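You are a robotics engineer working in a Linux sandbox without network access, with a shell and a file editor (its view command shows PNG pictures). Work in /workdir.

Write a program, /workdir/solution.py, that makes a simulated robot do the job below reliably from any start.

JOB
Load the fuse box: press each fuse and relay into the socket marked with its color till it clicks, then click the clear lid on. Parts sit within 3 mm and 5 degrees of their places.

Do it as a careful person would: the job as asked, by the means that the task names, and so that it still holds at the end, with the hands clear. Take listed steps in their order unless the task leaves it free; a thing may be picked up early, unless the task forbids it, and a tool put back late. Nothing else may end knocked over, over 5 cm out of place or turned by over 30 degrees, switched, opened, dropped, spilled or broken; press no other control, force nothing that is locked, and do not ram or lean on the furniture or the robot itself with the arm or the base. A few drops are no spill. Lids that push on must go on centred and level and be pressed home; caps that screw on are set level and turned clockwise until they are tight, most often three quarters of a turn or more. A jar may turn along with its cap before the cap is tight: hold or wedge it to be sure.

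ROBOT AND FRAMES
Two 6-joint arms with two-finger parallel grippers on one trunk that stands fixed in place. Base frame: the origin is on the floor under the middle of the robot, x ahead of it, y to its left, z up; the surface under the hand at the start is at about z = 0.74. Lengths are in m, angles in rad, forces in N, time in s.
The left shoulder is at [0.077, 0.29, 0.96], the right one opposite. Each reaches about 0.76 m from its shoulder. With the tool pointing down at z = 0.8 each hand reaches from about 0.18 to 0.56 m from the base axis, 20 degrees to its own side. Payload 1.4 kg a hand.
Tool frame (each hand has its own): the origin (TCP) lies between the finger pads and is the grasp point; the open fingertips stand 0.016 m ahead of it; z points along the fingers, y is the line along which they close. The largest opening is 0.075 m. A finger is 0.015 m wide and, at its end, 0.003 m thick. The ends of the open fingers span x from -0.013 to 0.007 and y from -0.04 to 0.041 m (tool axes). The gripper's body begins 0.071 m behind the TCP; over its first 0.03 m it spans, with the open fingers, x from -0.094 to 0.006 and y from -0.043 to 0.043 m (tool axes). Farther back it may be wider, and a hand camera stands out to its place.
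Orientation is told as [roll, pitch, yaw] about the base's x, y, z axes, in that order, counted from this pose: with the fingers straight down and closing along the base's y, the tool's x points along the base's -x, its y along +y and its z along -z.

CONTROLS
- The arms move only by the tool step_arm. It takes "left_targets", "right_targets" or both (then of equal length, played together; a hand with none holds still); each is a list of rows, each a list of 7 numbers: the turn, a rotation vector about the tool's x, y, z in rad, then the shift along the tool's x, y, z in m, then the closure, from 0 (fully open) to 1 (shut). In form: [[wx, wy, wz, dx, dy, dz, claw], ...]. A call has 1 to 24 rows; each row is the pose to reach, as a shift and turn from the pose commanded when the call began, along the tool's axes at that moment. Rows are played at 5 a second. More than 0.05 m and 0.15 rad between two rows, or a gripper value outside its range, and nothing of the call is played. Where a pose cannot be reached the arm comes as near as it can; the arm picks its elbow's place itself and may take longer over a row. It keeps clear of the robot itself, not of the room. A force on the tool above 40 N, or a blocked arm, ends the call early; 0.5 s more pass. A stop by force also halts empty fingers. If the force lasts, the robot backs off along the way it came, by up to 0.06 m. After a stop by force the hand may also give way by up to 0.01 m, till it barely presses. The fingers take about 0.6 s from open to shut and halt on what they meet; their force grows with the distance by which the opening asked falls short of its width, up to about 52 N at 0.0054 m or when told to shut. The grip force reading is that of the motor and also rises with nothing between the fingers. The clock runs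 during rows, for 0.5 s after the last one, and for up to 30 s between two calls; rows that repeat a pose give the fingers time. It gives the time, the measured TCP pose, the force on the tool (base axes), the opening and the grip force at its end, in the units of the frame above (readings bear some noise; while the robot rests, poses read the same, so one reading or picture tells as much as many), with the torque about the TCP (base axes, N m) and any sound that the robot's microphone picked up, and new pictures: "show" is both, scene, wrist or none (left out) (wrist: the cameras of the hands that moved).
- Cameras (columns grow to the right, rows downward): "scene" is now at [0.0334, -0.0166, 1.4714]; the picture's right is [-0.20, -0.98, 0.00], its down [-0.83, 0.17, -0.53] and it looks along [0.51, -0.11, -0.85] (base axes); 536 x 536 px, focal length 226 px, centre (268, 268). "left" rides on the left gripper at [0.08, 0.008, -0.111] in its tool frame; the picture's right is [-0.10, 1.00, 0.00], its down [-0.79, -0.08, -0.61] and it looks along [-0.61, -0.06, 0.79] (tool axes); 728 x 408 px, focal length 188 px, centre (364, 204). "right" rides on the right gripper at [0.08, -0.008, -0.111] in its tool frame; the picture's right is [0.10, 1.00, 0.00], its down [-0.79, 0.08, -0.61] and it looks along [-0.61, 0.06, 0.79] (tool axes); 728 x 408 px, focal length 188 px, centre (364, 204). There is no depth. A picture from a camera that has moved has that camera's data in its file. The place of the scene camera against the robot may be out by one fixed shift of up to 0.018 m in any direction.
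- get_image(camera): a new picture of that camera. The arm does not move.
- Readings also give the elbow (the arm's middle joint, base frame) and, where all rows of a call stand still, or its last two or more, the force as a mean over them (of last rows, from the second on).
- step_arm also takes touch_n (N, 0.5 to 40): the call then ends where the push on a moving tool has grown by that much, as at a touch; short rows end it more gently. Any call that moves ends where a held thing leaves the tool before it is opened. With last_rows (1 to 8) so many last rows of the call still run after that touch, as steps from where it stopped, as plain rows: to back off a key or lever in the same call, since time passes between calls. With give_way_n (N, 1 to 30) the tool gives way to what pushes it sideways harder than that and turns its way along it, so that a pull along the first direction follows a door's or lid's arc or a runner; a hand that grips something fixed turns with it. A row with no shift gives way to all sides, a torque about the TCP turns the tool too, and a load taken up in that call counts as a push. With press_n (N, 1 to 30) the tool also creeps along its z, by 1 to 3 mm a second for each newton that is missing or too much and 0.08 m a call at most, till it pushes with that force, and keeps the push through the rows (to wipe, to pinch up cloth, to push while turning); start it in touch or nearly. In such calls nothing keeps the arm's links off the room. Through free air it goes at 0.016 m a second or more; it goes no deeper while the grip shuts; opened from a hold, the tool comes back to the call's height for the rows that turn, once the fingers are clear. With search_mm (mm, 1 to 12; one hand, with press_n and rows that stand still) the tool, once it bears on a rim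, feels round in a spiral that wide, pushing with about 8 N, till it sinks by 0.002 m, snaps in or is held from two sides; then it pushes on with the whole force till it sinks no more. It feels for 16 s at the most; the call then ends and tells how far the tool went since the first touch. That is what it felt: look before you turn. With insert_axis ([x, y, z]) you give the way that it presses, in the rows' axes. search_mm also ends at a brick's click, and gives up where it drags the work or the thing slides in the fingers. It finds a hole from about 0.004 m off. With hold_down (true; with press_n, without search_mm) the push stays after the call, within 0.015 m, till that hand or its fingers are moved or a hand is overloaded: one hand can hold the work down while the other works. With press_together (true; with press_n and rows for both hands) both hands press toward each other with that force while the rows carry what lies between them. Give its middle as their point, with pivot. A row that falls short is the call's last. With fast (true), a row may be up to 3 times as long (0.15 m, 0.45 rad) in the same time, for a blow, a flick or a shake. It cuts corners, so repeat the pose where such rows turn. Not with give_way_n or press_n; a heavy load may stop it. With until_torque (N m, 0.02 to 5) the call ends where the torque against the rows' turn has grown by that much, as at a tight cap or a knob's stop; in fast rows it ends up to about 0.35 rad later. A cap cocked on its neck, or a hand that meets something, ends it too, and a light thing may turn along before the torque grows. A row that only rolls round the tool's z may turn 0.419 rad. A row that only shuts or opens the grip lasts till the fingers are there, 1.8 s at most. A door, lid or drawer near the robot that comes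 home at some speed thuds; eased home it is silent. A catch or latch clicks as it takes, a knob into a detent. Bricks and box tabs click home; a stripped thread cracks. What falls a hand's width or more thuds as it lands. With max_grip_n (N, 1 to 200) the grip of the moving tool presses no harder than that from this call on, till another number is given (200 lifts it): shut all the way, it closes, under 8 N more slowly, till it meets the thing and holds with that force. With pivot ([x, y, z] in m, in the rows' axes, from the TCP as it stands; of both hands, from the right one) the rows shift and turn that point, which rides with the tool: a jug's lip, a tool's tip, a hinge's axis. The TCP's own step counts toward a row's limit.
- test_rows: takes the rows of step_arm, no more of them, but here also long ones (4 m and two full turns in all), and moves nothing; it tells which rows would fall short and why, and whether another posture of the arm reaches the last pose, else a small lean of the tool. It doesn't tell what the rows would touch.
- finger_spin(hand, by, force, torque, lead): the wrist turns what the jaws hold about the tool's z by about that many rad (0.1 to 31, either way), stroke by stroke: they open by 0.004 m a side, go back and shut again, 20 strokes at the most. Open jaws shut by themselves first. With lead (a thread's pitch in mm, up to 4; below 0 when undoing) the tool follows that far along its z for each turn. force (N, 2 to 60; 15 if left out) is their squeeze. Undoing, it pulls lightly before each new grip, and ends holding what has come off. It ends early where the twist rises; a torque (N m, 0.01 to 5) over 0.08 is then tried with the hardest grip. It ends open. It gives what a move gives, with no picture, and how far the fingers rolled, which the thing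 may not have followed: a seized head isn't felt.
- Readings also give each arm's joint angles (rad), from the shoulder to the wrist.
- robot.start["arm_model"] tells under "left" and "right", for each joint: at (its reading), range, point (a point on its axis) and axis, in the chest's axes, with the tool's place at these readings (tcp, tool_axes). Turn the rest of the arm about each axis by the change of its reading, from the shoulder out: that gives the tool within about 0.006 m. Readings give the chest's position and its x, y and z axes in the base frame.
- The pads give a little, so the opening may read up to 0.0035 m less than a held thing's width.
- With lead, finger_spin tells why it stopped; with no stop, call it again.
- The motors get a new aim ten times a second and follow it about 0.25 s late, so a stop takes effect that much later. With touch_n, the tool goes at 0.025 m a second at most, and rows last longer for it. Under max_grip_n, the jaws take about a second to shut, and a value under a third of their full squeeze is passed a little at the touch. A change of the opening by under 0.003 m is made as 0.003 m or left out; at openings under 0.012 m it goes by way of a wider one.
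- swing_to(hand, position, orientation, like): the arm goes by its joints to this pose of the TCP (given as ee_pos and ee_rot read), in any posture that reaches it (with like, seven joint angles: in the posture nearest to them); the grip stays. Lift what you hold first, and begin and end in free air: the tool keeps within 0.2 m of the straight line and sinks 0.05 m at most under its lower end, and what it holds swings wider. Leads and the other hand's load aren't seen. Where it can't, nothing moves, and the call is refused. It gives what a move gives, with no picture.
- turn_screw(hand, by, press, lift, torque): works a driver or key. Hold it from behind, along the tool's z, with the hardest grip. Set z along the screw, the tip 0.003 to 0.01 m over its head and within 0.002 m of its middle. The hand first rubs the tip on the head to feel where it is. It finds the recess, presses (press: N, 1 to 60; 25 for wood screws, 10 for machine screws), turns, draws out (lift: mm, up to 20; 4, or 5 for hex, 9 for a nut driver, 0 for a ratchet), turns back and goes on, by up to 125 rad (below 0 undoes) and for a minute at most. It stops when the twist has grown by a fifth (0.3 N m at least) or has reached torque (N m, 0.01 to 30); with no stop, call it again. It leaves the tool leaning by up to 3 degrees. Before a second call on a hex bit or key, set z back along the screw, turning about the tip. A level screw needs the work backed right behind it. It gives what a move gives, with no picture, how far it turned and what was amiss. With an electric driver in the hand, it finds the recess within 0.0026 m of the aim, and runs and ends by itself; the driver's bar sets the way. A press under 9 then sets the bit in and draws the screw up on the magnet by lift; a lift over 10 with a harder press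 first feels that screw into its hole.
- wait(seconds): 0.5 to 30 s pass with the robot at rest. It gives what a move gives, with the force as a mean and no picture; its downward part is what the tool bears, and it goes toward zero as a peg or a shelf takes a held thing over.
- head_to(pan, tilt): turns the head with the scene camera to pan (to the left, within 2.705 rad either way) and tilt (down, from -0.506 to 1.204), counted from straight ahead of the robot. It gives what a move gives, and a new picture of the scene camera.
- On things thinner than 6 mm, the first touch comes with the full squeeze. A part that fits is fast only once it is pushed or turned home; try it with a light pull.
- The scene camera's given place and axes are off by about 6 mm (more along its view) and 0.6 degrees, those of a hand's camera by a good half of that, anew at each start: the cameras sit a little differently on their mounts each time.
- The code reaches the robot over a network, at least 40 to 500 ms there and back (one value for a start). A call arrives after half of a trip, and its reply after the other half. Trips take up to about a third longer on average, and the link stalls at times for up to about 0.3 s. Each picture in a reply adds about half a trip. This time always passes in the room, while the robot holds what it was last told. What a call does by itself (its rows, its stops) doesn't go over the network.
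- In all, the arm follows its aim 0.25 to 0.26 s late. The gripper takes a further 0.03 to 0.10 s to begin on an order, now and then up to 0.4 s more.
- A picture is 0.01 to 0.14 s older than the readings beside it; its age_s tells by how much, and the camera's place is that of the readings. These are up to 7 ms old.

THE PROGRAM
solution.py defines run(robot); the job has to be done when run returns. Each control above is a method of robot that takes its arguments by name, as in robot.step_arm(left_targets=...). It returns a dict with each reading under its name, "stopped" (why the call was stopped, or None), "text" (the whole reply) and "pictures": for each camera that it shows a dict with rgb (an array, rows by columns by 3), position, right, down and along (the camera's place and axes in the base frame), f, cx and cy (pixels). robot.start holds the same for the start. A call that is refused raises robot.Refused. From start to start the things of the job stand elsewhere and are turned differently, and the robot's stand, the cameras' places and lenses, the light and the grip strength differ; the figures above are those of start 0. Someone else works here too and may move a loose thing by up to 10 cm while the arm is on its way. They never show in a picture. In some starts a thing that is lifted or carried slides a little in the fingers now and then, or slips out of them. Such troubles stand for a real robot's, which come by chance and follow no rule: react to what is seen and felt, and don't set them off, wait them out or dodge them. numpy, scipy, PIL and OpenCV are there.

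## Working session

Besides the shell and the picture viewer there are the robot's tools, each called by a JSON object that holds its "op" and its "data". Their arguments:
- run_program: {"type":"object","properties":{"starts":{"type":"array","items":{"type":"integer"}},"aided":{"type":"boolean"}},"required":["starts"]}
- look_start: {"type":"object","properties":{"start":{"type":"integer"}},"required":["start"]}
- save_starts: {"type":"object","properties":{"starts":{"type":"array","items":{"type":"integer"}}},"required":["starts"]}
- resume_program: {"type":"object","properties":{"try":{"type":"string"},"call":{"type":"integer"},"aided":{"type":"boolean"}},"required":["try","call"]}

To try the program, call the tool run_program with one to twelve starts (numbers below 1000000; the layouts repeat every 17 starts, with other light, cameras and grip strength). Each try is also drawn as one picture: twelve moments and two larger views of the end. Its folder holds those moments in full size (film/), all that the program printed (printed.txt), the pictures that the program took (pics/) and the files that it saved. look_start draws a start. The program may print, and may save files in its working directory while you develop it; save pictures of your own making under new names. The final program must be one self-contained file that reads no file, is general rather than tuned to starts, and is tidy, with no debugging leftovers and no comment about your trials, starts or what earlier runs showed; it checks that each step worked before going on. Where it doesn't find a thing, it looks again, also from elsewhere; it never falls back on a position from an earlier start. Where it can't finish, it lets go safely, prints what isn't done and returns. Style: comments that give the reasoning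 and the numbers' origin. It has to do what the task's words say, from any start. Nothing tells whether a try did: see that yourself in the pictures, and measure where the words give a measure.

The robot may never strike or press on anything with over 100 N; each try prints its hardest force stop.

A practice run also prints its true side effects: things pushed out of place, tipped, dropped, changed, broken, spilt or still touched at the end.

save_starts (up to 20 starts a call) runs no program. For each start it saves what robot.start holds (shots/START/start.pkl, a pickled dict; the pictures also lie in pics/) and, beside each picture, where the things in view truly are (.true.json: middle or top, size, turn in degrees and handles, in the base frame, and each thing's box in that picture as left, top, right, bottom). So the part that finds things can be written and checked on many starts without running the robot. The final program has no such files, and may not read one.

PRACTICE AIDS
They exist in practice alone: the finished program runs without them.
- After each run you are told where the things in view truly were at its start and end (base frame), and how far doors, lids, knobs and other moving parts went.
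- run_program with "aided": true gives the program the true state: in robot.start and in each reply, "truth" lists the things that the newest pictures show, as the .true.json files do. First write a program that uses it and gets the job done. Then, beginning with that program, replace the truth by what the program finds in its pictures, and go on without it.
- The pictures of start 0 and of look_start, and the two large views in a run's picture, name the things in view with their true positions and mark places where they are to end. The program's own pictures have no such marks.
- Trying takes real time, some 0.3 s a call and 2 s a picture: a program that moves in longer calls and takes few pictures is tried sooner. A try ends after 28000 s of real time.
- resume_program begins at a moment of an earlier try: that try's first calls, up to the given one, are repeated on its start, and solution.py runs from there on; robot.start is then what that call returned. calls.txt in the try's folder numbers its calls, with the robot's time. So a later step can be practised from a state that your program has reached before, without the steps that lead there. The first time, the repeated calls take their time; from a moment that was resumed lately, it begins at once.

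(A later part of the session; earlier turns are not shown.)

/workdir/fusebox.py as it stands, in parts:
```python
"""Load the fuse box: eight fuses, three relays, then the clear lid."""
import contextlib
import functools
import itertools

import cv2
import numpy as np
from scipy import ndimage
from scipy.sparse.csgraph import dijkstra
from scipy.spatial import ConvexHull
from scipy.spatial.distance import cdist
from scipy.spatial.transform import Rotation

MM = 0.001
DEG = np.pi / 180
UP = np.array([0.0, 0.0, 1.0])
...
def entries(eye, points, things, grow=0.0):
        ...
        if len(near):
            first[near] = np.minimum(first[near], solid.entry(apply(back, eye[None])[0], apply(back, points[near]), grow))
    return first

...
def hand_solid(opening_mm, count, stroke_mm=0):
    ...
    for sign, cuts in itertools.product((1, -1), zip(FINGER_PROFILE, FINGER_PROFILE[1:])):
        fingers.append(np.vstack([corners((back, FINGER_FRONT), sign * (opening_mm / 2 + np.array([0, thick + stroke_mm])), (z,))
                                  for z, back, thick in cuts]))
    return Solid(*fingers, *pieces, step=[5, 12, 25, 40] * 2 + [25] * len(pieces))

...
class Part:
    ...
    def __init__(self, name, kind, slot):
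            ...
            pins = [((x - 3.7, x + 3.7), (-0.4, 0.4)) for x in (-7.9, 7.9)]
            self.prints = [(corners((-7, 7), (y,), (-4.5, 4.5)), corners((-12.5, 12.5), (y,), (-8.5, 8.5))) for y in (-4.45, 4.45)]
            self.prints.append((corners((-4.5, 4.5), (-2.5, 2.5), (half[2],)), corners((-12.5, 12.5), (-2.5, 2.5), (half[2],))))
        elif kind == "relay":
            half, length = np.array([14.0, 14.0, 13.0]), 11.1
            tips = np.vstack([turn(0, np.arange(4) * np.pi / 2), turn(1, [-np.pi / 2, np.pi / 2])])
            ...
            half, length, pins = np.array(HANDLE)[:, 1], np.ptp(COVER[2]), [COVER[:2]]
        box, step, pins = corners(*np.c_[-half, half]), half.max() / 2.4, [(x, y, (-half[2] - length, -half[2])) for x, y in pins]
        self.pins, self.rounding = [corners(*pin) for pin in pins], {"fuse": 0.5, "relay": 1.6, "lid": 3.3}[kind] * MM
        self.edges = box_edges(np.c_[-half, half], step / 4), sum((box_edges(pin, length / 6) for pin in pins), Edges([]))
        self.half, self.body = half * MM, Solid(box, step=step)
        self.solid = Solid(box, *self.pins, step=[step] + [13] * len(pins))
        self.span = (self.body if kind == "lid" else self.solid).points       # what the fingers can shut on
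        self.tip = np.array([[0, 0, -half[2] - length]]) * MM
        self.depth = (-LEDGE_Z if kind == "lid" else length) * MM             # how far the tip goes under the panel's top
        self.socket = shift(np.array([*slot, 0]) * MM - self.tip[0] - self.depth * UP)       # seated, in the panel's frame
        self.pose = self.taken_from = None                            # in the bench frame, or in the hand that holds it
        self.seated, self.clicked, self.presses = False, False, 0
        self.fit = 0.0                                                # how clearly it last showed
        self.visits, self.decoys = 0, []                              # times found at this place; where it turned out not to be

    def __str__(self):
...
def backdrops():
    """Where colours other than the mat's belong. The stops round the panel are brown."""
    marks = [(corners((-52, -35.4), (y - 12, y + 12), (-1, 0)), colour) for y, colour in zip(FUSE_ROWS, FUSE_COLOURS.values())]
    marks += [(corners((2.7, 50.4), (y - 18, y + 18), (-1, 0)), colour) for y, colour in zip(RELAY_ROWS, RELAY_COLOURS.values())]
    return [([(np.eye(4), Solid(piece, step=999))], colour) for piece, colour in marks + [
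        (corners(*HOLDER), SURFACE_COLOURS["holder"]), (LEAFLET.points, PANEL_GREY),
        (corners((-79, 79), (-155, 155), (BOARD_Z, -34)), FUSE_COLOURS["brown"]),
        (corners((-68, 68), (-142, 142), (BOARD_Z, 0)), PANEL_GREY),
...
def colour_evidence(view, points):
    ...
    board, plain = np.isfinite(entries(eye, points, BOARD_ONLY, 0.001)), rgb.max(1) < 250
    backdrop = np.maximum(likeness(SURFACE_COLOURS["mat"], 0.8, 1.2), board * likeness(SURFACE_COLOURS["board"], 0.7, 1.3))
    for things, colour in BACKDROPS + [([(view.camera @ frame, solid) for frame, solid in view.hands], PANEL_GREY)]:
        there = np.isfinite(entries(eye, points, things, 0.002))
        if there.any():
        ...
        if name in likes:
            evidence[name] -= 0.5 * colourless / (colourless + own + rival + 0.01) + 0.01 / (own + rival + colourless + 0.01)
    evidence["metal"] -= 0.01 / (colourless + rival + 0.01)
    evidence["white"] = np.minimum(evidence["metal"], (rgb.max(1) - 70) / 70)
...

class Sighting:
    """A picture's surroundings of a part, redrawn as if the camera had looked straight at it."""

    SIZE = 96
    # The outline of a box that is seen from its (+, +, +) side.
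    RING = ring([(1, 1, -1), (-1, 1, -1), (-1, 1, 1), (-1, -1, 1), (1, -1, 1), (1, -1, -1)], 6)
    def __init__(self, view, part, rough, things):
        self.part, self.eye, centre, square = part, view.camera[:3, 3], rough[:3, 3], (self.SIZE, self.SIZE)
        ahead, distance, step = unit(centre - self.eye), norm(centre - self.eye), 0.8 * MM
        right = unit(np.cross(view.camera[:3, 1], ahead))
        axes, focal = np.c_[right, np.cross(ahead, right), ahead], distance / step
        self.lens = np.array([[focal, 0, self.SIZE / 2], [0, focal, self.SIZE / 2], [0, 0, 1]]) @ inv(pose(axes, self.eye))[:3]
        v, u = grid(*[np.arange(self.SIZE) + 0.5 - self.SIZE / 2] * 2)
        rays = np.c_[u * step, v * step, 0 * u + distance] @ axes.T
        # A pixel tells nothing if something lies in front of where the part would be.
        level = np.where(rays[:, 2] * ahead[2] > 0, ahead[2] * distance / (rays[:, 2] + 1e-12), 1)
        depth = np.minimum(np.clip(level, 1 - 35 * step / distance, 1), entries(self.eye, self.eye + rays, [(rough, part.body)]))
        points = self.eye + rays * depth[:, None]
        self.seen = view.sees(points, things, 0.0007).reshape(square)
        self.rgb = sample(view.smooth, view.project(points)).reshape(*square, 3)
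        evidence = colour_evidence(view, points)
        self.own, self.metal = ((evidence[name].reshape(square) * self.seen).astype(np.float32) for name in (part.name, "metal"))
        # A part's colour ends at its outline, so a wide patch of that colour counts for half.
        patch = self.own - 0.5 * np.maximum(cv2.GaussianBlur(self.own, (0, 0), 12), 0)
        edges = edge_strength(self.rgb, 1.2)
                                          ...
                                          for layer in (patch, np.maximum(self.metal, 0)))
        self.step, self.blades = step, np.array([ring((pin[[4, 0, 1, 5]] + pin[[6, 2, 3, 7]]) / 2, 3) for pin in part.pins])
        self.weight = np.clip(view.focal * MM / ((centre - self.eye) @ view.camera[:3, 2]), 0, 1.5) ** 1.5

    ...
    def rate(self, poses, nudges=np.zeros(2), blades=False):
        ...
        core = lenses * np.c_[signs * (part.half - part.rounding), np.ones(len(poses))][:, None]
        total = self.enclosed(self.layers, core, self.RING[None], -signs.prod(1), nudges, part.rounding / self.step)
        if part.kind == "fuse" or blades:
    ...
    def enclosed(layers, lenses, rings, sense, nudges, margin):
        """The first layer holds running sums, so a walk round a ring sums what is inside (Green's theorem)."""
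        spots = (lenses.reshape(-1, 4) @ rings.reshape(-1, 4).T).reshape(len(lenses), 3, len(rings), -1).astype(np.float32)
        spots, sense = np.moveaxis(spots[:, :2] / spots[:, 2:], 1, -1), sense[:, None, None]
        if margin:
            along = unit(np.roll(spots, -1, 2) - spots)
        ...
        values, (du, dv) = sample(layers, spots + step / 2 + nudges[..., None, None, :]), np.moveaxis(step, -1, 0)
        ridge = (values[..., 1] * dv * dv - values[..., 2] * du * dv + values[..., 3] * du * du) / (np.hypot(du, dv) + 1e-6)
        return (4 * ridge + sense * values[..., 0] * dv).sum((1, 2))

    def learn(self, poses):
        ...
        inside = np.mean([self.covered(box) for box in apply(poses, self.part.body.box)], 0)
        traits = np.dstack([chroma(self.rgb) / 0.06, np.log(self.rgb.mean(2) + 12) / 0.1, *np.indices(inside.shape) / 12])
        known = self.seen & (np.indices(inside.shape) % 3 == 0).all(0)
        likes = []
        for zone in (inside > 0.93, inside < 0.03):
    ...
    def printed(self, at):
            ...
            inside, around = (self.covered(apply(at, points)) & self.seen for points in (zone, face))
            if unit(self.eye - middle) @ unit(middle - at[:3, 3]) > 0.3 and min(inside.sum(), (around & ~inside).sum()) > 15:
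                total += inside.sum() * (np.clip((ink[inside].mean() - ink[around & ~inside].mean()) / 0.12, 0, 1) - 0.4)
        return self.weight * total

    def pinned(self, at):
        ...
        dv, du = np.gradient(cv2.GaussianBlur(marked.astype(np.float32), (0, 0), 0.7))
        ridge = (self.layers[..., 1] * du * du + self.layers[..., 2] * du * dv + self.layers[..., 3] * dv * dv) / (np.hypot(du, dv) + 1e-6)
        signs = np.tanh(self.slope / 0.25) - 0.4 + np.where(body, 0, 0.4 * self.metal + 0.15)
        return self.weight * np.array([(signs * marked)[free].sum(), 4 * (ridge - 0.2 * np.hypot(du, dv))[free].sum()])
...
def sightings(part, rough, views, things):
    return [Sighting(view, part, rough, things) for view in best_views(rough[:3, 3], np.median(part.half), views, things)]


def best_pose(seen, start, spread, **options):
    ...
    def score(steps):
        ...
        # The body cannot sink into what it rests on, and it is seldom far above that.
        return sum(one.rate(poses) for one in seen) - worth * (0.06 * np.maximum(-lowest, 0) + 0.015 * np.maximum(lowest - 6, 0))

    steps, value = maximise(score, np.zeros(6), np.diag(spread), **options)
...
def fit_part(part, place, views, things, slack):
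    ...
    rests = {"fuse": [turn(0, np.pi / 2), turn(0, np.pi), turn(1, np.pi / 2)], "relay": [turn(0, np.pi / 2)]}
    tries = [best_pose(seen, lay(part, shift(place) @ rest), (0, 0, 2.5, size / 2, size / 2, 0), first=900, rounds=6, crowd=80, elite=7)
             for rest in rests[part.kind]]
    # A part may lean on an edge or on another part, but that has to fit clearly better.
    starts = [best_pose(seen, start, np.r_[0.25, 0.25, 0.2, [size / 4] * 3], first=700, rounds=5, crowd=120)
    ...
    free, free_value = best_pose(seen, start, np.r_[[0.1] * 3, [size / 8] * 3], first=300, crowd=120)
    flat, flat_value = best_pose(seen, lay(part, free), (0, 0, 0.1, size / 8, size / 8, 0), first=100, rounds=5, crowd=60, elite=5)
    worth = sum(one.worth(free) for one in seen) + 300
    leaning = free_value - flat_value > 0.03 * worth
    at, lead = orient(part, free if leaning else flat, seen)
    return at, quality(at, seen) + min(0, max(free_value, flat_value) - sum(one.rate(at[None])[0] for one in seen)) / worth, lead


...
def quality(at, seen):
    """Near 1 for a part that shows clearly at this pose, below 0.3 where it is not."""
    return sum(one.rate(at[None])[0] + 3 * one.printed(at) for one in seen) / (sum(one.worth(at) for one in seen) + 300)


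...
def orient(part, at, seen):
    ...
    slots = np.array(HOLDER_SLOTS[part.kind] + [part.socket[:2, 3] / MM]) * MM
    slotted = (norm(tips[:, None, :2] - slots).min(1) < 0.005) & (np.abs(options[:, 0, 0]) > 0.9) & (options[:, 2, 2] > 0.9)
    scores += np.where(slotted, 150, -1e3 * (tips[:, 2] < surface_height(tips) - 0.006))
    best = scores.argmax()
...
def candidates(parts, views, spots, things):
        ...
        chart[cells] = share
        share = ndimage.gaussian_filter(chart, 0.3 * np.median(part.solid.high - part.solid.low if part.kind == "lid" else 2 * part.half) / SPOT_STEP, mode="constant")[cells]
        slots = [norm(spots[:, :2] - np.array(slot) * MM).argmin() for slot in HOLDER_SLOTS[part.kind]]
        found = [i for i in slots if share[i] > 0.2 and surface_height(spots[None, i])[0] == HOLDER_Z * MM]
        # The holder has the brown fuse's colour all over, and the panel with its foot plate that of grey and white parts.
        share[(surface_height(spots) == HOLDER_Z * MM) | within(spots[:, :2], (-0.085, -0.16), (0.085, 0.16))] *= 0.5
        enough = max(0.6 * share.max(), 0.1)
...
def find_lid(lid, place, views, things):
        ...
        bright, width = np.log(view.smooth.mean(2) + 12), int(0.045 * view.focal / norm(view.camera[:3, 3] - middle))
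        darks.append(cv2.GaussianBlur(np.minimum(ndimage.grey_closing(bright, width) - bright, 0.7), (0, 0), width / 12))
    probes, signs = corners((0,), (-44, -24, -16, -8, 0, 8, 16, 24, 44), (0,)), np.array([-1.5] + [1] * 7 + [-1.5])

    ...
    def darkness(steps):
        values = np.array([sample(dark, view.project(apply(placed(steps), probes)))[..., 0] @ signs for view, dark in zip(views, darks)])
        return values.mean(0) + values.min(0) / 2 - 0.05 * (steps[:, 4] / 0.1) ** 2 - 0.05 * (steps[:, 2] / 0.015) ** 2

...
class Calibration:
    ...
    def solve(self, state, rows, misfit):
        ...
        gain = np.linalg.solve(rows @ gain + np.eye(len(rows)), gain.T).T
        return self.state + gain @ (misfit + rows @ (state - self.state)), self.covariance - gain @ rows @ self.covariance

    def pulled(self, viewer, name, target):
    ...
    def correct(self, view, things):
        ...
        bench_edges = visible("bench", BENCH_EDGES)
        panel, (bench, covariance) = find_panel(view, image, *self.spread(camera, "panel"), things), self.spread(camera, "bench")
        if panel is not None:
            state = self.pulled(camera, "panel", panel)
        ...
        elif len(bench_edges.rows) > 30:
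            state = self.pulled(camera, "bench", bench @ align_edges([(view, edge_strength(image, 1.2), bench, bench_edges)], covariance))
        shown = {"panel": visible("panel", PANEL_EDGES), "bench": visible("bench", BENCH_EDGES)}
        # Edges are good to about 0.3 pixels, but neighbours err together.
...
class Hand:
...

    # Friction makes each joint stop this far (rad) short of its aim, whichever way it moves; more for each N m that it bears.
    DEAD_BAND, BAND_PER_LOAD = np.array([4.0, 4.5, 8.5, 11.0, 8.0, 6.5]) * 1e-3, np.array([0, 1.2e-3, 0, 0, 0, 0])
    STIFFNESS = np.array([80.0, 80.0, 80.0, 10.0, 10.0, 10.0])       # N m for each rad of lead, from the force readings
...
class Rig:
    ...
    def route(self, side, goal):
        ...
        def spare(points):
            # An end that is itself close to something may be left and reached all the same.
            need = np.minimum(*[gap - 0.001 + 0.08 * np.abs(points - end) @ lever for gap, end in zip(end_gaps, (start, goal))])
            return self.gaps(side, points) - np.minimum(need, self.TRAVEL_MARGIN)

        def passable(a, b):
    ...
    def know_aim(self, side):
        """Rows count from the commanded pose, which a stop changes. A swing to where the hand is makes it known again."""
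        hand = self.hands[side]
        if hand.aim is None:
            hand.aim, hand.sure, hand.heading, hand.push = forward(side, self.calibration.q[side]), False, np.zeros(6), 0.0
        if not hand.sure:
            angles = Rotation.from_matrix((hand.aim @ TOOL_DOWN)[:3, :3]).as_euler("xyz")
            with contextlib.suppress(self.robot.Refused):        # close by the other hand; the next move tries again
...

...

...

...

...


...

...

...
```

```bash
cd /workdir; cat > t/tidy1.py <<'EOF'
import sys
def sub(f,a,b):
    p='/workdir/src/'+f;s=open(p).read()
    assert s.count(a)==1,(f,a,s.count(a))
    open(p,'w').write(s.replace(a,b))
f='10_geometry.py'
sub(f,'''"""Load the fuse box: eight fuses, three relays, then the clear lid."""
''','''"""Load the fuse box: eight fuses, three relays, then the clear lid.

The hands truly lie some millimetres and degrees from their readings, while a fuse's blades are
0.8 mm thick, so everything is guided by the hand cameras:

1. Each picture of the panel's colour marks corrects a model of both arms (`Calibration`).
2. The table is surveyed. Parts are found by colour, and their poses by fitting their outlines.
3. A part is looked at from close by and picked up. One that lies on its side is handed to the
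   other hand, which takes it by its head; one that lies awkwardly is first moved to the free mat.
4. One hand lines it up over its socket while the other's camera watches, and presses till it
   clicks. It counts as seated once the click was heard and the pictures show it at its height.

A step that fails raises `Setback`. The hands are then emptied, and the part is looked for anew.
"""
''')
sub(f,'''            first[near] = np.minimum(first[near], solid.entry(apply(back, eye[None])[0], apply(back, points[near]), grow))
''','''            met = solid.entry(apply(back, eye[None])[0], apply(back, points[near]), grow)
            first[near] = np.minimum(first[near], met)
''')
sub(f,'''        fingers.append(np.vstack([corners((back, FINGER_FRONT), sign * (opening_mm / 2 + np.array([0, thick + stroke_mm])), (z,))
                                  for z, back, thick in cuts]))
''','''        pad = sign * opening_mm / 2
        fingers.append(np.vstack([corners((back, FINGER_FRONT), (pad, pad + sign * (thick + stroke_mm)), (z,))
                                  for z, back, thick in cuts]))
''')
f='20_equipment.py'
sub(f,'''            self.prints = [(corners((-7, 7), (y,), (-4.5, 4.5)), corners((-12.5, 12.5), (y,), (-8.5, 8.5))) for y in (-4.45, 4.45)]
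            self.prints.append((corners((-4.5, 4.5), (-2.5, 2.5), (half[2],)), corners((-12.5, 12.5), (-2.5, 2.5), (half[2],))))
''','''            self.prints = [(corners((-7, 7), (y,), (-4.5, 4.5)), corners((-12.5, 12.5), (y,), (-8.5, 8.5)))
                           for y in (-4.45, 4.45)]
            self.prints.append([corners((-x, x), (-2.5, 2.5), (half[2],)) for x in (4.5, 12.5)])
''')
sub(f,'''        box, step, pins = corners(*np.c_[-half, half]), half.max() / 2.4, [(x, y, (-half[2] - length, -half[2])) for x, y in pins]
''','''        box, step = corners(*np.c_[-half, half]), half.max() / 2.4
        pins = [(x, y, (-half[2] - length, -half[2])) for x, y in pins]
''')
sub(f,'''        self.edges = box_edges(np.c_[-half, half], step / 4), sum((box_edges(pin, length / 6) for pin in pins), Edges([]))
''','''        self.edges = (box_edges(np.c_[-half, half], step / 4),
                      sum((box_edges(pin, length / 6) for pin in pins), Edges([])))
''')
sub(f,'''        self.span = (self.body if kind == "lid" else self.solid).points       # what the fingers can shut on
        self.tip = np.array([[0, 0, -half[2] - length]]) * MM
        self.depth = (-LEDGE_Z if kind == "lid" else length) * MM             # how far the tip goes under the panel's top
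        self.socket = shift(np.array([*slot, 0]) * MM - self.tip[0] - self.depth * UP)       # seated, in the panel's frame
        self.pose = self.taken_from = None                            # in the bench frame, or in the hand that holds it
        self.seated, self.clicked, self.presses = False, False, 0
        self.fit = 0.0                                                # how clearly it last showed
        self.visits, self.decoys = 0, []                              # times found at this place; where it turned out not to be
''','''        self.span = (self.body if kind == "lid" else self.solid).points     # what the fingers can shut on
        self.tip = np.array([[0, 0, -half[2] - length]]) * MM
        self.depth = (-LEDGE_Z if kind == "lid" else length) * MM           # of the seated tip, under the panel's top
        self.socket = shift(np.array([*slot, 0]) * MM - self.tip[0] - self.depth * UP)       # in the panel's frame
        self.pose = self.taken_from = None        # in the bench frame, or in the hand that holds it
        self.seated, self.clicked, self.presses = False, False, 0
        self.fit = 0.0                            # how clearly it last showed
        self.visits, self.decoys = 0, []          # times found at this place; where it turned out not to be
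''')
f='35_parts.py'
sub(f,'''    marks = [(corners((-52, -35.4), (y - 12, y + 12), (-1, 0)), colour) for y, colour in zip(FUSE_ROWS, FUSE_COLOURS.values())]
    marks += [(corners((2.7, 50.4), (y - 18, y + 18), (-1, 0)), colour) for y, colour in zip(RELAY_ROWS, RELAY_COLOURS.values())]
''','''    marks = [(corners((-52, -35.4), (y - 12, y + 12), (-1, 0)), colour)
             for y, colour in zip(FUSE_ROWS, FUSE_COLOURS.values())]
    marks += [(corners((2.7, 50.4), (y - 18, y + 18), (-1, 0)), colour)
              for y, colour in zip(RELAY_ROWS, RELAY_COLOURS.values())]
''')
sub(f,'''    backdrop = np.maximum(likeness(SURFACE_COLOURS["mat"], 0.8, 1.2), board * likeness(SURFACE_COLOURS["board"], 0.7, 1.3))
''','''    backdrop = np.maximum(likeness(SURFACE_COLOURS["mat"], 0.8, 1.2),
                          board * likeness(SURFACE_COLOURS["board"], 0.7, 1.3))
''')
sub(f,'''            evidence[name] -= 0.5 * colourless / (colourless + own + rival + 0.01) + 0.01 / (own + rival + colourless + 0.01)
''','''            evidence[name] -= (0.5 * colourless + 0.01) / (colourless + own + rival + 0.01)
''')
sub(f,'''        self.lens = np.array([[focal, 0, self.SIZE / 2], [0, focal, self.SIZE / 2], [0, 0, 1]]) @ inv(pose(axes, self.eye))[:3]
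        v, u = grid(*[np.arange(self.SIZE) + 0.5 - self.SIZE / 2] * 2)
''','''        middle = self.SIZE / 2
        self.lens = np.array([[focal, 0, middle], [0, focal, middle], [0, 0, 1]]) @ inv(pose(axes, self.eye))[:3]
        v, u = grid(*[np.arange(self.SIZE) + 0.5 - middle] * 2)
''')
sub(f,'''        depth = np.minimum(np.clip(level, 1 - 35 * step / distance, 1), entries(self.eye, self.eye + rays, [(rough, part.body)]))
''','''        depth = np.minimum(np.clip(level, 1 - 35 * step / distance, 1),
                           entries(self.eye, self.eye + rays, [(rough, part.body)]))
''')
sub(f,'''        self.own, self.metal = ((evidence[name].reshape(square) * self.seen).astype(np.float32) for name in (part.name, "metal"))
''','''        self.own, self.metal = ((evidence[name].reshape(square) * self.seen).astype(np.float32)
                                for name in (part.name, "metal"))
''')
sub(f,'''        self.step, self.blades = step, np.array([ring((pin[[4, 0, 1, 5]] + pin[[6, 2, 3, 7]]) / 2, 3) for pin in part.pins])
''','''        self.blades = np.array([ring((pin[[4, 0, 1, 5]] + pin[[6, 2, 3, 7]]) / 2, 3) for pin in part.pins])
''')
sub(f,'''    SIZE = 96
''','''    SIZE, STEP = 96, 0.8 * MM       # pixels, and the size of one at the part
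''')
sub(f,'''ahead, distance, step = unit(centre - self.eye), norm(centre - self.eye), 0.8 * MM''','''ahead, distance, step = unit(centre - self.eye), norm(centre - self.eye), self.STEP''')
sub(f,'''part.rounding / self.step)''','''part.rounding / self.STEP)''')
sub(f,'''        spots = (lenses.reshape(-1, 4) @ rings.reshape(-1, 4).T).reshape(len(lenses), 3, len(rings), -1).astype(np.float32)
        spots, sense = np.moveaxis(spots[:, :2] / spots[:, 2:], 1, -1), sense[:, None, None]
''','''        spots = (lenses.reshape(-1, 4) @ rings.reshape(-1, 4).T).astype(np.float32)
        spots = spots.reshape(len(lenses), 3, len(rings), -1)
        spots, sense = np.moveaxis(spots[:, :2] / spots[:, 2:], 1, -1), sense[:, None, None]
''')
sub(f,'''        ridge = (values[..., 1] * dv * dv - values[..., 2] * du * dv + values[..., 3] * du * du) / (np.hypot(du, dv) + 1e-6)
        return (4 * ridge + sense * values[..., 0] * dv).sum((1, 2))
''','''        return (4 * ridge_across(values, dv, -du) + sense * values[..., 0] * dv).sum((1, 2))
''')
sub(f,'''        ridge = (self.layers[..., 1] * du * du + self.layers[..., 2] * du * dv + self.layers[..., 3] * dv * dv) / (np.hypot(du, dv) + 1e-6)
''','''        ridge = ridge_across(self.layers, du, dv)
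''')
sub(f,'''class Sighting:
''','''def ridge_across(layers, u, v):
    """The edge strength (layers 1 to 3) across a line with this normal, scaled by the normal's length."""
    return (layers[..., 1] * u * u + layers[..., 2] * u * v + layers[..., 3] * v * v) / (np.hypot(u, v) + 1e-6)


class Sighting:
''')
sub(f,'''        traits = np.dstack([chroma(self.rgb) / 0.06, np.log(self.rgb.mean(2) + 12) / 0.1, *np.indices(inside.shape) / 12])
        known = self.seen & (np.indices(inside.shape) % 3 == 0).all(0)
''','''        places = np.indices(inside.shape)
        traits = np.dstack([chroma(self.rgb) / 0.06, np.log(self.rgb.mean(2) + 12) / 0.1, *places / 12])
        known = self.seen & (places % 3 == 0).all(0)
''')
sub(f,'''            if unit(self.eye - middle) @ unit(middle - at[:3, 3]) > 0.3 and min(inside.sum(), (around & ~inside).sum()) > 15:
                total += inside.sum() * (np.clip((ink[inside].mean() - ink[around & ~inside].mean()) / 0.12, 0, 1) - 0.4)
''','''            around &= ~inside
            if unit(self.eye - middle) @ unit(middle - at[:3, 3]) > 0.3 and min(inside.sum(), around.sum()) > 15:
                total += inside.sum() * (np.clip((ink[inside].mean() - ink[around].mean()) / 0.12, 0, 1) - 0.4)
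''')
sub(f,'''    return [Sighting(view, part, rough, things) for view in best_views(rough[:3, 3], np.median(part.half), views, things)]
''','''    views = best_views(rough[:3, 3], np.median(part.half), views, things)
    return [Sighting(view, part, rough, things) for view in views]
''')
sub(f,'''        return sum(one.rate(poses) for one in seen) - worth * (0.06 * np.maximum(-lowest, 0) + 0.015 * np.maximum(lowest - 6, 0))
''','''        unlikely = 0.06 * np.maximum(-lowest, 0) + 0.015 * np.maximum(lowest - 6, 0)
        return sum(one.rate(poses) for one in seen) - worth * unlikely
''')
sub(f,'''    tries = [best_pose(seen, lay(part, shift(place) @ rest), (0, 0, 2.5, size / 2, size / 2, 0), first=900, rounds=6, crowd=80, elite=7)
             for rest in rests[part.kind]]
''','''    tries = [best_pose(seen, lay(part, shift(place) @ rest), (0, 0, 2.5, size / 2, size / 2, 0),
                       first=900, rounds=6, crowd=80, elite=7) for rest in rests[part.kind]]
''')
sub(f,'''    flat, flat_value = best_pose(seen, lay(part, free), (0, 0, 0.1, size / 8, size / 8, 0), first=100, rounds=5, crowd=60, elite=5)
''','''    flat, flat_value = best_pose(seen, lay(part, free), (0, 0, 0.1, size / 8, size / 8, 0),
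                                 first=100, rounds=5, crowd=60, elite=5)
''')
sub(f,'''    return at, quality(at, seen) + min(0, max(free_value, flat_value) - sum(one.rate(at[None])[0] for one in seen)) / worth, lead
''','''    penalty = max(0, sum(one.rate(at[None])[0] for one in seen) - max(free_value, flat_value))
    return at, quality(at, seen) - penalty / worth, lead
''')
sub(f,'''    return sum(one.rate(at[None])[0] + 3 * one.printed(at) for one in seen) / (sum(one.worth(at) for one in seen) + 300)
''','''    shown = sum(one.rate(at[None])[0] + 3 * one.printed(at) for one in seen)
    return shown / (sum(one.worth(at) for one in seen) + 300)
''')
sub(f,'''    slotted = (norm(tips[:, None, :2] - slots).min(1) < 0.005) & (np.abs(options[:, 0, 0]) > 0.9) & (options[:, 2, 2] > 0.9)
''','''    upright = (np.abs(options[:, 0, 0]) > 0.9) & (options[:, 2, 2] > 0.9)
    slotted = upright & (norm(tips[:, None, :2] - slots).min(1) < 0.005)
''')
sub(f,'''        share = ndimage.gaussian_filter(chart, 0.3 * np.median(part.solid.high - part.solid.low if part.kind == "lid" else 2 * part.half) / SPOT_STEP, mode="constant")[cells]
''','''        size = np.median(part.solid.high - part.solid.low if part.kind == "lid" else 2 * part.half)
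        share = ndimage.gaussian_filter(chart, 0.3 * size / SPOT_STEP, mode="constant")[cells]
''')
sub(f,'''        # The holder has the brown fuse's colour all over, and the panel with its foot plate that of grey and white parts.
''','''        # The holder has the brown fuse's colour all over, the panel and its foot plate that of grey and white parts.
''')
f='40_calibration.py'
sub(f,'''        return self.state + gain @ (misfit + rows @ (state - self.state)), self.covariance - gain @ rows @ self.covariance
''','''        state = self.state + gain @ (misfit + rows @ (state - self.state))
        return state, self.covariance - gain @ rows @ self.covariance
''')
sub(f,'''        panel, (bench, covariance) = find_panel(view, image, *self.spread(camera, "panel"), things), self.spread(camera, "bench")
''','''        panel = find_panel(view, image, *self.spread(camera, "panel"), things)
        bench, covariance = self.spread(camera, "bench")
''')
sub(f,'''            state = self.pulled(camera, "bench", bench @ align_edges([(view, edge_strength(image, 1.2), bench, bench_edges)], covariance))
''','''            change = align_edges([(view, edge_strength(image, 1.2), bench, bench_edges)], covariance)
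            state = self.pulled(camera, "bench", bench @ change)
''')
f='50_motion.py'
sub(f,'''    # Friction makes each joint stop this far (rad) short of its aim, whichever way it moves; more for each N m that it bears.
''','''    # Friction makes each joint stop this far (rad) short of its aim, whichever way it moves; more for each N m of load.
''')
sub(f,'''            need = np.minimum(*[gap - 0.001 + 0.08 * np.abs(points - end) @ lever for gap, end in zip(end_gaps, (start, goal))])
''','''            need = np.minimum(*[gap - 0.001 + 0.08 * np.abs(points - end) @ lever
                                for gap, end in zip(end_gaps, (start, goal))])
''')
sub(f,'''        """Rows count from the commanded pose, which a stop changes. A swing to where the hand is makes it known again."""
''','''        """Rows count from the commanded pose, which a stop changes. A swing to where the hand is sets it anew."""
''')
sub(f,'''            hand.aim, hand.sure, hand.heading, hand.push = forward(side, self.calibration.q[side]), False, np.zeros(6), 0.0
''','''            hand.aim, hand.sure = forward(side, self.calibration.q[side]), False
            hand.heading, hand.push = np.zeros(6), 0.0
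''')
sub(f,'''                self.absorb(self.robot.swing_to(hand=side, position=hand.aim[:3, 3].tolist(), orientation=angles.tolist(),
                                                like=list(hand.joints)))
''','''                self.absorb(self.robot.swing_to(hand=side, position=hand.aim[:3, 3].tolist(),
                                                orientation=angles.tolist(), like=list(hand.joints)))
''')
sub(f,'''        aims, heading = [], 0.7 * hand.heading
        for before, goal, force in zip(np.vstack([now, goals]), goals, np.interp(range(len(goals)), (-1, 2), (hand.push, push))):
''','''        aims, heading, forces = [], 0.7 * hand.heading, np.interp(range(len(goals)), (-1, 2), (hand.push, push))
        for before, goal, force in zip(np.vstack([now, goals]), goals, forces):
''')
sub(f,'''        """Slide to a pose and correct until the TCP, or the held part's pins, are within a tolerance along the bench's axes."""
''','''        """Slide to a pose and correct until the TCP, or the held part's pins, are within a tolerance (bench axes)."""
''')
sub(f,'''            hand.trim = np.clip(hand.trim + 0.6 * np.linalg.solve(effect.T @ effect + 0.002 * np.eye(6), miss), -0.03, 0.03)
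''','''            miss = np.linalg.solve(effect.T @ effect + 0.002 * np.eye(6), miss)
            hand.trim = np.clip(hand.trim + 0.6 * miss, -0.03, 0.03)
''')
sub(f,'''        """Draw a hand away from what is round it: straight up, or an empty one back along its fingers if that is clearer."""
        here = self.frames[side]
        ways = [self.straight(here, goal, 4)[1:] for goal in (shift(UP * PICK_RISE) @ here, here @ shift(-UP * STAND_OFF))]
        merits = [self.gaps(side, self.angles(side, way)).mean() + 0.2 * min(self.room(side, way).min(), 0) for way in ways]
''','''        """Draw a hand away from what is round it: up, or an empty one back along its fingers if that is clearer."""
        here = self.frames[side]
        goals = shift(UP * PICK_RISE) @ here, here @ shift(-UP * STAND_OFF)
        ways = [self.straight(here, goal, 4)[1:] for goal in goals]
        merits = [self.gaps(side, self.angles(side, way)).mean() + 0.2 * min(self.room(side, way).min(), 0)
                  for way in ways]
''')
f='60_survey.py'
sub(f,'''    spots, parts = table_spots(rig, SPOT_STEP), sorted(parts, key=lambda part: (part.name in ("white", "brown"), part.kind == "fuse"))
''','''    spots = table_spots(rig, SPOT_STEP)
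    parts = sorted(parts, key=lambda part: (part.name in ("white", "brown"), part.kind == "fuse"))
''')
sub(f,'''            merits.append(merit(trial) / norm(trial.camera[:3, 3] - place) / (3 + np.abs(goal - rig.angles(side)).max()))
''','''            travel = np.abs(goal - rig.angles(side)).max()
            merits.append(merit(trial) / norm(trial.camera[:3, 3] - place) / (3 + travel))
''')
f='70_grasps.py'
sub(f,'''    """Poses of the tool in a part's frame, each with its width, the stroke that a finger opens beyond that, and a merit."""
''','''    """Poses of the tool in a part's frame, each with its width, the stroke that a finger opens beyond, and a merit."""
''')
sub(f,'''    gives, takes = (grasps[index] for grasps, index in zip((gives, takes), grid(np.arange(len(gives)), np.arange(len(takes)))))
''','''    first, second = grid(np.arange(len(gives)), np.arange(len(takes)))
    gives, takes = gives[first], takes[second]
''')
sub(f,'''    lowest = np.minimum(apply(tools @ part.pose, part.solid.points)[..., 2].min(1), apply(tools, FINGER_ENDS)[..., 2].min(1))
''','''    lowest = apply(tools, np.vstack([apply(part.pose, part.solid.points), FINGER_ENDS]))[..., 2].min(1)
''')
sub(f,'''    ways = apply(turn(2, RANDOM.uniform(-np.pi, np.pi, 600)), np.array([[1.0, 0, 0]]))[:, 0] * RANDOM.uniform(0.025, 0.06, (600, 1))
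''','''    ways = turn(2, RANDOM.uniform(-np.pi, np.pi, 600))[:, :3, 0] * RANDOM.uniform(0.025, 0.06, (600, 1))
''')
sub(f,'''    good = (rig.room(side, shift(ways) @ tools) > 0.03) & (np.abs(surface_height(goals) - surface_height(part.pose[None, :3, 3])) < 0.001)
''','''    level = np.abs(surface_height(goals) - surface_height(part.pose[None, :3, 3])) < 0.001
    good = level & (rig.room(side, shift(ways) @ tools) > 0.03)
''')
f='80_steps.py'
sub(f,'''        steps, _ = maximise(lambda tries: sum(one.rate(tool @ placed(tries), blades=True) for one in seen) - 12 * (tries ** 2).sum(1),
                            steps, 1.5 * width * np.eye(6), first=800, rounds=7, crowd=120)
''','''        steps, _ = maximise(score, steps, 1.5 * width * np.eye(6), first=800, rounds=7, crowd=120)
''')
sub(f,'''    for width in (1.0, 0.5, 0.5 / doubt):
''','''    def score(tries):
        return sum(one.rate(tool @ placed(tries), blades=True) for one in seen) - 12 * (tries ** 2).sum(1)

    for width in (1.0, 0.5, 0.5 / doubt):
''')
sub(f,'''    options = part.pose @ part.lookalikes
    scores = np.array([sum(one.detail(tool @ option) + 2 * one.printed(tool @ option) for one in seen) for option in options])
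    part.pose = options[(scores - np.where(part.lookalikes[:, 2, 2] > 0.5, 30 * (np.abs(part.lookalikes[:, 0, 0]) < 0.5), 600)).argmax()]
''','''    turns = part.lookalikes
    scores = np.array([sum(one.detail(at) + 2 * one.printed(at) for one in seen) for at in tool @ part.pose @ turns])
    handicaps = np.where(turns[:, 2, 2] > 0.5, 30 * (np.abs(turns[:, 0, 0]) < 0.5), 600)
    part.pose = part.pose @ turns[(scores - handicaps).argmax()]
''')
sub(f,'''    pushing, take = pushing_grasps(rig, taker, part), None
''','''    pushing, take, near = pushing_grasps(rig, taker, part), None, []
''')
sub(f,'''        # Once the hands face each other, a grasp near the first one saves moving both again.
        near = [] if take is None else shared_grasps(give, pushing[np.abs(pushing.poses - take.poses)[:, :3, :3].max((1, 2)) < 0.2])[1]
        near = near[rig.room(taker, rig.frames[giver] @ part.pose @ near.poses) > 0.04] if len(near) else []
''','''        if take is not None:
            # Once the hands face each other, a grasp near the first one saves moving both again.
            near = shared_grasps(give, pushing[np.abs(pushing.poses - take.poses)[:, :3, :3].max((1, 2)) < 0.2])[1]
            near = near[rig.room(taker, rig.frames[giver] @ part.pose @ near.poses) > 0.04] if len(near) else []
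''')
sub(f,'''        return (view.sees(probes, things).mean() ** 2 * (0.1 + (sight @ rig.frames[other(side)][:3, 1]) ** 2) * (1.1 - sight[2] ** 2)
                * min(view.sees(marks, things).sum() / 90, 1) ** 2 * 3)
''','''        side_on = (0.1 + (sight @ rig.frames[other(side)][:3, 1]) ** 2) * (1.1 - sight[2] ** 2)
        return 3 * side_on * (view.sees(probes, things).mean() * min(view.sees(marks, things).sum() / 90, 1)) ** 2
''')
sub(f,'''        if rig.room(side, home) < -0.02 or separation(home[None], hand_shape(rig.hands[side].opening), rig.scenery())[0] < -0.001:
''','''        gap = separation(home[None], hand_shape(rig.hands[side].opening), rig.scenery())[0]
        if rig.room(side, home) < -0.02 or gap < -0.001:
''')
f='90_job.py'
sub(f,'''    return norm(offset[:2, 3]) < 0.003 and offset[2, 3] < part.depth - 0.004 and min(abs(offset[0, 0]), offset[2, 2]) > 0.99
''','''    square = min(abs(offset[0, 0]), offset[2, 2]) > 0.99
    return square and norm(offset[:2, 3]) < 0.003 and offset[2, 3] < part.depth - 0.004
''')
sub(f,'''        plans = [(best.merits[0], side, best[0]) for side in SIDES for best in [pick_grasps(rig, side, part, grasps).best(1)] if len(best)]
''','''        bests = {side: pick_grasps(rig, side, part, grasps).best(1) for side in SIDES}
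        plans = [(best.merits[0], side, best[0]) for side, best in bests.items() if len(best)]
''')
f='37_lid.py'
sub(f,'''        darks.append(cv2.GaussianBlur(np.minimum(ndimage.grey_closing(bright, width) - bright, 0.7), (0, 0), width / 12))
''','''        dark = np.minimum(ndimage.grey_closing(bright, width) - bright, 0.7)
        darks.append(cv2.GaussianBlur(dark, (0, 0), width / 12))
''')
sub(f,'''        values = np.array([sample(dark, view.project(apply(placed(steps), probes)))[..., 0] @ signs for view, dark in zip(views, darks)])
''','''        points = apply(placed(steps), probes)
        values = np.array([sample(dark, view.project(points))[..., 0] @ signs for view, dark in zip(views, darks)])
''')
EOF
./py t/tidy1.py && ./build.sh && awk 'length>120 {print FILENAME":"FNR": "length}' src/*.py; python3 -m pyflakes fusebox.py 2>&1 | head; cat dev.py | head -60
```

```text
python3.13: No module named pyflakes
import sys;sys.path.insert(0,'/workdir')
import fusebox as F,numpy as np,cv2,pickle
np.set_printoptions(precision=1,suppress=True,linewidth=200)
def crop(v,centre,half,s,marks=(),gain=1,text=None):
    """upright crop round pixel centre; marks = [(pixels,colour)]"""
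    hx,hy=(half,half) if np.isscalar(half) else half
    c=np.array(centre,float);A=np.array([[-s,0,(c[0]-.5+hx)*s-.5],[0,-s,(c[1]-.5+hy)*s-.5]])
    im=cv2.warpAffine(np.clip(v.rgb*float(gain),0,255).astype(np.uint8),A,(int(2*hx*s),int(2*hy*s)),flags=cv2.INTER_CUBIC)
    for u,col in marks:
        for p in np.reshape(u,(-1,2)):
            q=((c+[hx,hy]-p)*s-.5)
            if abs(q).max()<1e4: cv2.circle(im,tuple((q*16).round().astype(int).tolist()),12,col,-1,cv2.LINE_AA,4)
    if text: cv2.putText(im,text,(2,12),cv2.FONT_HERSHEY_SIMPLEX,.4,(0,0,0),3);cv2.putText(im,text,(2,12),cv2.FONT_HERSHEY_SIMPLEX,.4,(255,255,0),1)
    return im
def sheet(ims,cols,out='v/a.png'):
    ims=list(ims)
    while len(ims)%cols: ims.append(ims[0]*0)
    cv2.imwrite(out,np.vstack([np.hstack(ims[i:i+cols]) for i in range(0,len(ims),cols)])[:,:,::-1])
import glob,os
def load(run):
    if not os.path.isdir(str(run)): run=sorted(glob.glob('/workdir/runs/%03d_*'%run))[0]
    L=pickle.load(open(run+'/log.pkl','rb'));V=L['views'];L['dir']=run
    files={s:[f for f in sorted(glob.glob(run+'/pics/*_%s.png'%s),key=lambda f:int(os.path.basename(f).split('_')[0])) if not os.path.basename(f).startswith('000_')] for s in F.SIDES}
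    k={s:0 for s in F.SIDES}
    for v in V:
        v.file=files[v.side][k[v.side]];k[v.side]+=1;v.hands=[(f,F.LINK if t=='link' else F.hand_solid(t[0],{True:5,False:2}[t[1]] if isinstance(t[1],bool) else t[1],*t[2:])) for f,t in v.hands];v.__class__=Lazy
    return L
class Lazy(F.View):
    @property
    def rgb(s):
        if s.__dict__.get('rgb') is None: s.__dict__['rgb']=np.ascontiguousarray(cv2.imread(s.file)[:,:,::-1])
        return s.__dict__['rgb']
import json
def truth_of(L):
    """true part centres in the bench frame (from the start's files and the run)"""
    n=int(L['dir'].split('start')[-1])%17;T={}
    for f in glob.glob('/workdir/shots/%d/pics/*.true.json'%n):
        for x in json.load(open(f))['things']: T[x['name']]=x
    T.update(L.get('truth') or {})
    o=np.array(T['black fuse panel']['centre'])+[0,0,.02];out={}
    for k,x in T.items(): out[k.replace('maxi ','')]=dict(x,c=np.array(x['centre'])-o)
    out['clear lid']=out.get('fuse box lid');return out
SURVEYS=sorted(glob.glob('/workdir/runs/01[45]_start*'),key=lambda d:int(d.split('start')[-1]))
```

```bash
cd /workdir; cat > t/names.py <<'EOF'
import ast,collections,builtins,symtable
src=open('/workdir/fusebox.py').read();T=ast.parse(src)
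used=collections.Counter()
for n in ast.walk(T):
    if isinstance(n,ast.Name) and isinstance(n.ctx,ast.Load): used[n.id]+=1
    if isinstance(n,ast.Attribute) and isinstance(n.ctx,ast.Load): used[n.attr]+=1
defs=set()
for n in ast.walk(T):
    if isinstance(n,(ast.FunctionDef,ast.ClassDef)): defs.add(n.name)
    if isinstance(n,ast.Name) and isinstance(n.ctx,ast.Store): defs.add(n.id)
    if isinstance(n,ast.Attribute) and isinstance(n.ctx,ast.Store): defs.add(n.attr)
    if isinstance(n,ast.arg): defs.add(n.arg)
    if isinstance(n,(ast.Import,ast.ImportFrom)): defs|={a.asname or a.name for a in n.names}
print('unused',[d for d in defs if not used[d] and not d.startswith('_')])
top=symtable.symtable(src,'f','exec');G={s.get_name() for s in top.get_symbols() if s.is_assigned() or s.is_imported() or s.is_namespace()}
def walk(t):
    for s in t.get_symbols():
        if s.is_global() and s.is_referenced() and s.get_name() not in G and not hasattr(builtins,s.get_name()): print('undefined',t.get_name(),s.get_name())
    for c in t.get_children(): walk(c)
walk(top)
for f in ast.walk(T):
    if isinstance(f,ast.FunctionDef):
        L={n.id for n in ast.walk(f) if isinstance(n,ast.Name) and isinstance(n.ctx,ast.Load)}
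        S={n.id for n in ast.walk(f) if isinstance(n,ast.Name) and isinstance(n.ctx,ast.Store)}|{a.arg for a in f.args.args}
        if S-L-{'_','self'}: print('local unused',f.name,S-L-{'_','self'})
EOF
./py t/names.py; grep -n -A12 "INJECT" runs/031_start62/log.txt | tail -16 | cut -c1-180; cat t/lv.py
```

```text
unused ['run']
local unused squared {'part'}
149-[600 1342]    take w7.6
150-[602 1345]  passed w7.6 [-5. -0. 18.] [ 0.5  0.  -0.9] at[-117.  173.  108.] e[ 0.8 -0.6 -0.7] tilt 31.0/32
--
226:[843 1841]    INJECT drop at[  69. -117.   76.] e[ 1.4  0.1 -1.4] tilt 9.9/10 yaw 74.7/75 q0.90
227-[845 1844] >> the clear lid slipped out of the right hand
228-[854 1869]  search clear lid q0.43
229-[862 1884]  found at[  77. -117.   16.] e[ 6.8 -1.1 -3.5] tilt 19.2/35 yaw 72.5/73 q0.43
230-[868 1896]  search clear lid q0.46
231-[905 1981] >> the clear lid is nowhere to be seen
232-[906 1987]  search clear lid q0.46
233-[933 2043] >> the clear lid is nowhere to be seen
234-[934 2050]  search clear lid q0.46
235-[960 2104] >> the clear lid is nowhere to be seen
236-[961 2111]  search clear lid q0.46
237-[988 2161]  found at[112. -75.  15.] e[ 5.7  4.3 -4.1] tilt 10.4/35 yaw 69.1/71 q0.46
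238-[994 2176]  search clear lid q0.50
import sys;sys.path.insert(0,'/workdir/t')
from me import *
P={p.name:p for p in F.all_parts()};ims=[]
for k in sys.argv[1:]:
    if '_' in k: L=load(glob.glob('runs/%s'%k)[0]);V=L['views'];continue
    name,i=k.split(':');v=V[int(i)];p=P[name];at=v.parts[name]
    if at is None: at=F.shift(v.true[name]['c'])
    things=[(np.eye(4),F.FIXTURES),(np.eye(4),F.LEAFLET)]+[(a,P[n].solid) for n,a in v.parts.items() if n!=name and a is not None]
    s=F.Sighting(v,p,at,things);b,_=F.best_pose([s],at,(0,0,.03,.002,.002,0),first=300,rounds=5,crowd=60,elite=5)
    im=ov(v,at,p,N=240,half=.0384,gamma=1);t=v.true[name]
    cv2.putText(im,'%s q%.2f w%d'%(k,F.quality(b,[s]),s.worth(at)),(2,14),0,.45,(255,255,0),1)
    ev=cv2.resize(np.dstack([np.clip(-s.own,0,1)*255,np.clip(s.own,0,1)*255,~s.seen*120]).astype(np.uint8),(240,240),interpolation=0)
    print(k,v.found,v.innov[3:],t and (at[:3,3]-t['c'])*1e3,t and t['n']-v.n,(b-at)[:3,3]*1e3,sample:=F.sample(v.smooth,v.project(at[None,:3,3])))
    ims+=[im,ev]
sheet(ims,6)
```

```bash
cd /workdir; sed -i 's/def squared(part, in_hand)/def squared(in_hand)/; s/squared(part, part.pose)/squared(part.pose)/; s/squared(part, inv(rig/squared(inv(rig/' src/80_steps.py; ./build.sh
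cat > t/lid62.py <<'EOF'
from dev import *
L=load('/workdir/runs/031_start62');V=L['views']
for v in V:
    if v.n>843: 
        t=v.true['clear'];print(v.index,v.n,v.side[0],(v.camera[:3,3]*1e3).round(),t and (t['c']*1e3).round(),t and (t['tilt'],t['yaw']),end=' | ')
        if v.n>1000: break
i=[v for v in V if 845<v.n<=868]
print(len(i))
ims=[]
for v in i[:3]+i[-3:]:
    ims.append(crop(v,v.project(v.true['clear']['c'][None])[0],(170,130),1.2,gain=1.3,text=str(v.index)))
sheet(ims,3)
EOF
./py t/lid62.py | cut -c1-1500
```

```text
190 849 r [ -82. -142.  153.] [  70. -116.   19.] (35, -107.0) | 191 851 r [ 28.  30. 172.] [  70. -116.   19.] (35, -107.0) | 192 854 r [  93. -227.  178.] [  70. -116.   19.] (35, -107.0) | 193 856 r [115. -99. 232.] [  70. -116.   19.] (35, -107.0) | 194 858 r [ 125. -106.  239.] [  70. -116.   19.] (35, -107.0) | 195 860 r [ -54. -129.  224.] [  70. -116.   19.] (35, -107.0) | 196 862 r [  -4. -177.  234.] [  70. -116.   19.] (35, -107.0) | 197 864 r [   9. -132.  245.] [  70. -116.   19.] (35, -107.0) | 198 866 r [ 105. -250.  212.] [  70. -116.   19.] (35, -107.0) | 199 868 r [ -53. -185.  163.] [  70. -116.   19.] (35, -107.0) | 200 870 r [ 50. -99. 233.] [  70. -116.   19.] (35, -107.0) | 201 872 r [ 95. -79. 242.] [  70. -116.   19.] (35, -107.0) | 202 874 r [113. -70. 236.] [  70. -116.   19.] (35, -107.0) | 203 879 l [  2. 374. 189.] [  70. -116.   19.] (35, -107.0) | 204 881 l [-127.  331.  159.] [  70. -116.   19.] (35, -107.0) | 205 883 l [-173.  332.  154.] [  70. -116.   19.] (35, -107.0) | 206 885 l [-66. 220. 194.] [  70. -116.   19.] (35, -107.0) | 207 887 l [-100.  259.  175.] [  70. -116.   19.] (35, -107.0) | 208 890 l [ 57. 366. 291.] [  70. -116.   19.] (35, -107.0) | 209 894 r [-181. -300.  215.] [  70. -116.   19.]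 (35, -107.0) | 210 896 r [-143. -186.  197.] [  70. -116.   19.] (35, -107.0) | 211 898 r [-120.  -62.  195.] [  70. -116.   19.] (35, -107.0) | 212 900 r [ -15. -330.  175.] [  69. -116.   19.] (35, -107.0) | 213 903 r [ -21. -209.  153.]
```

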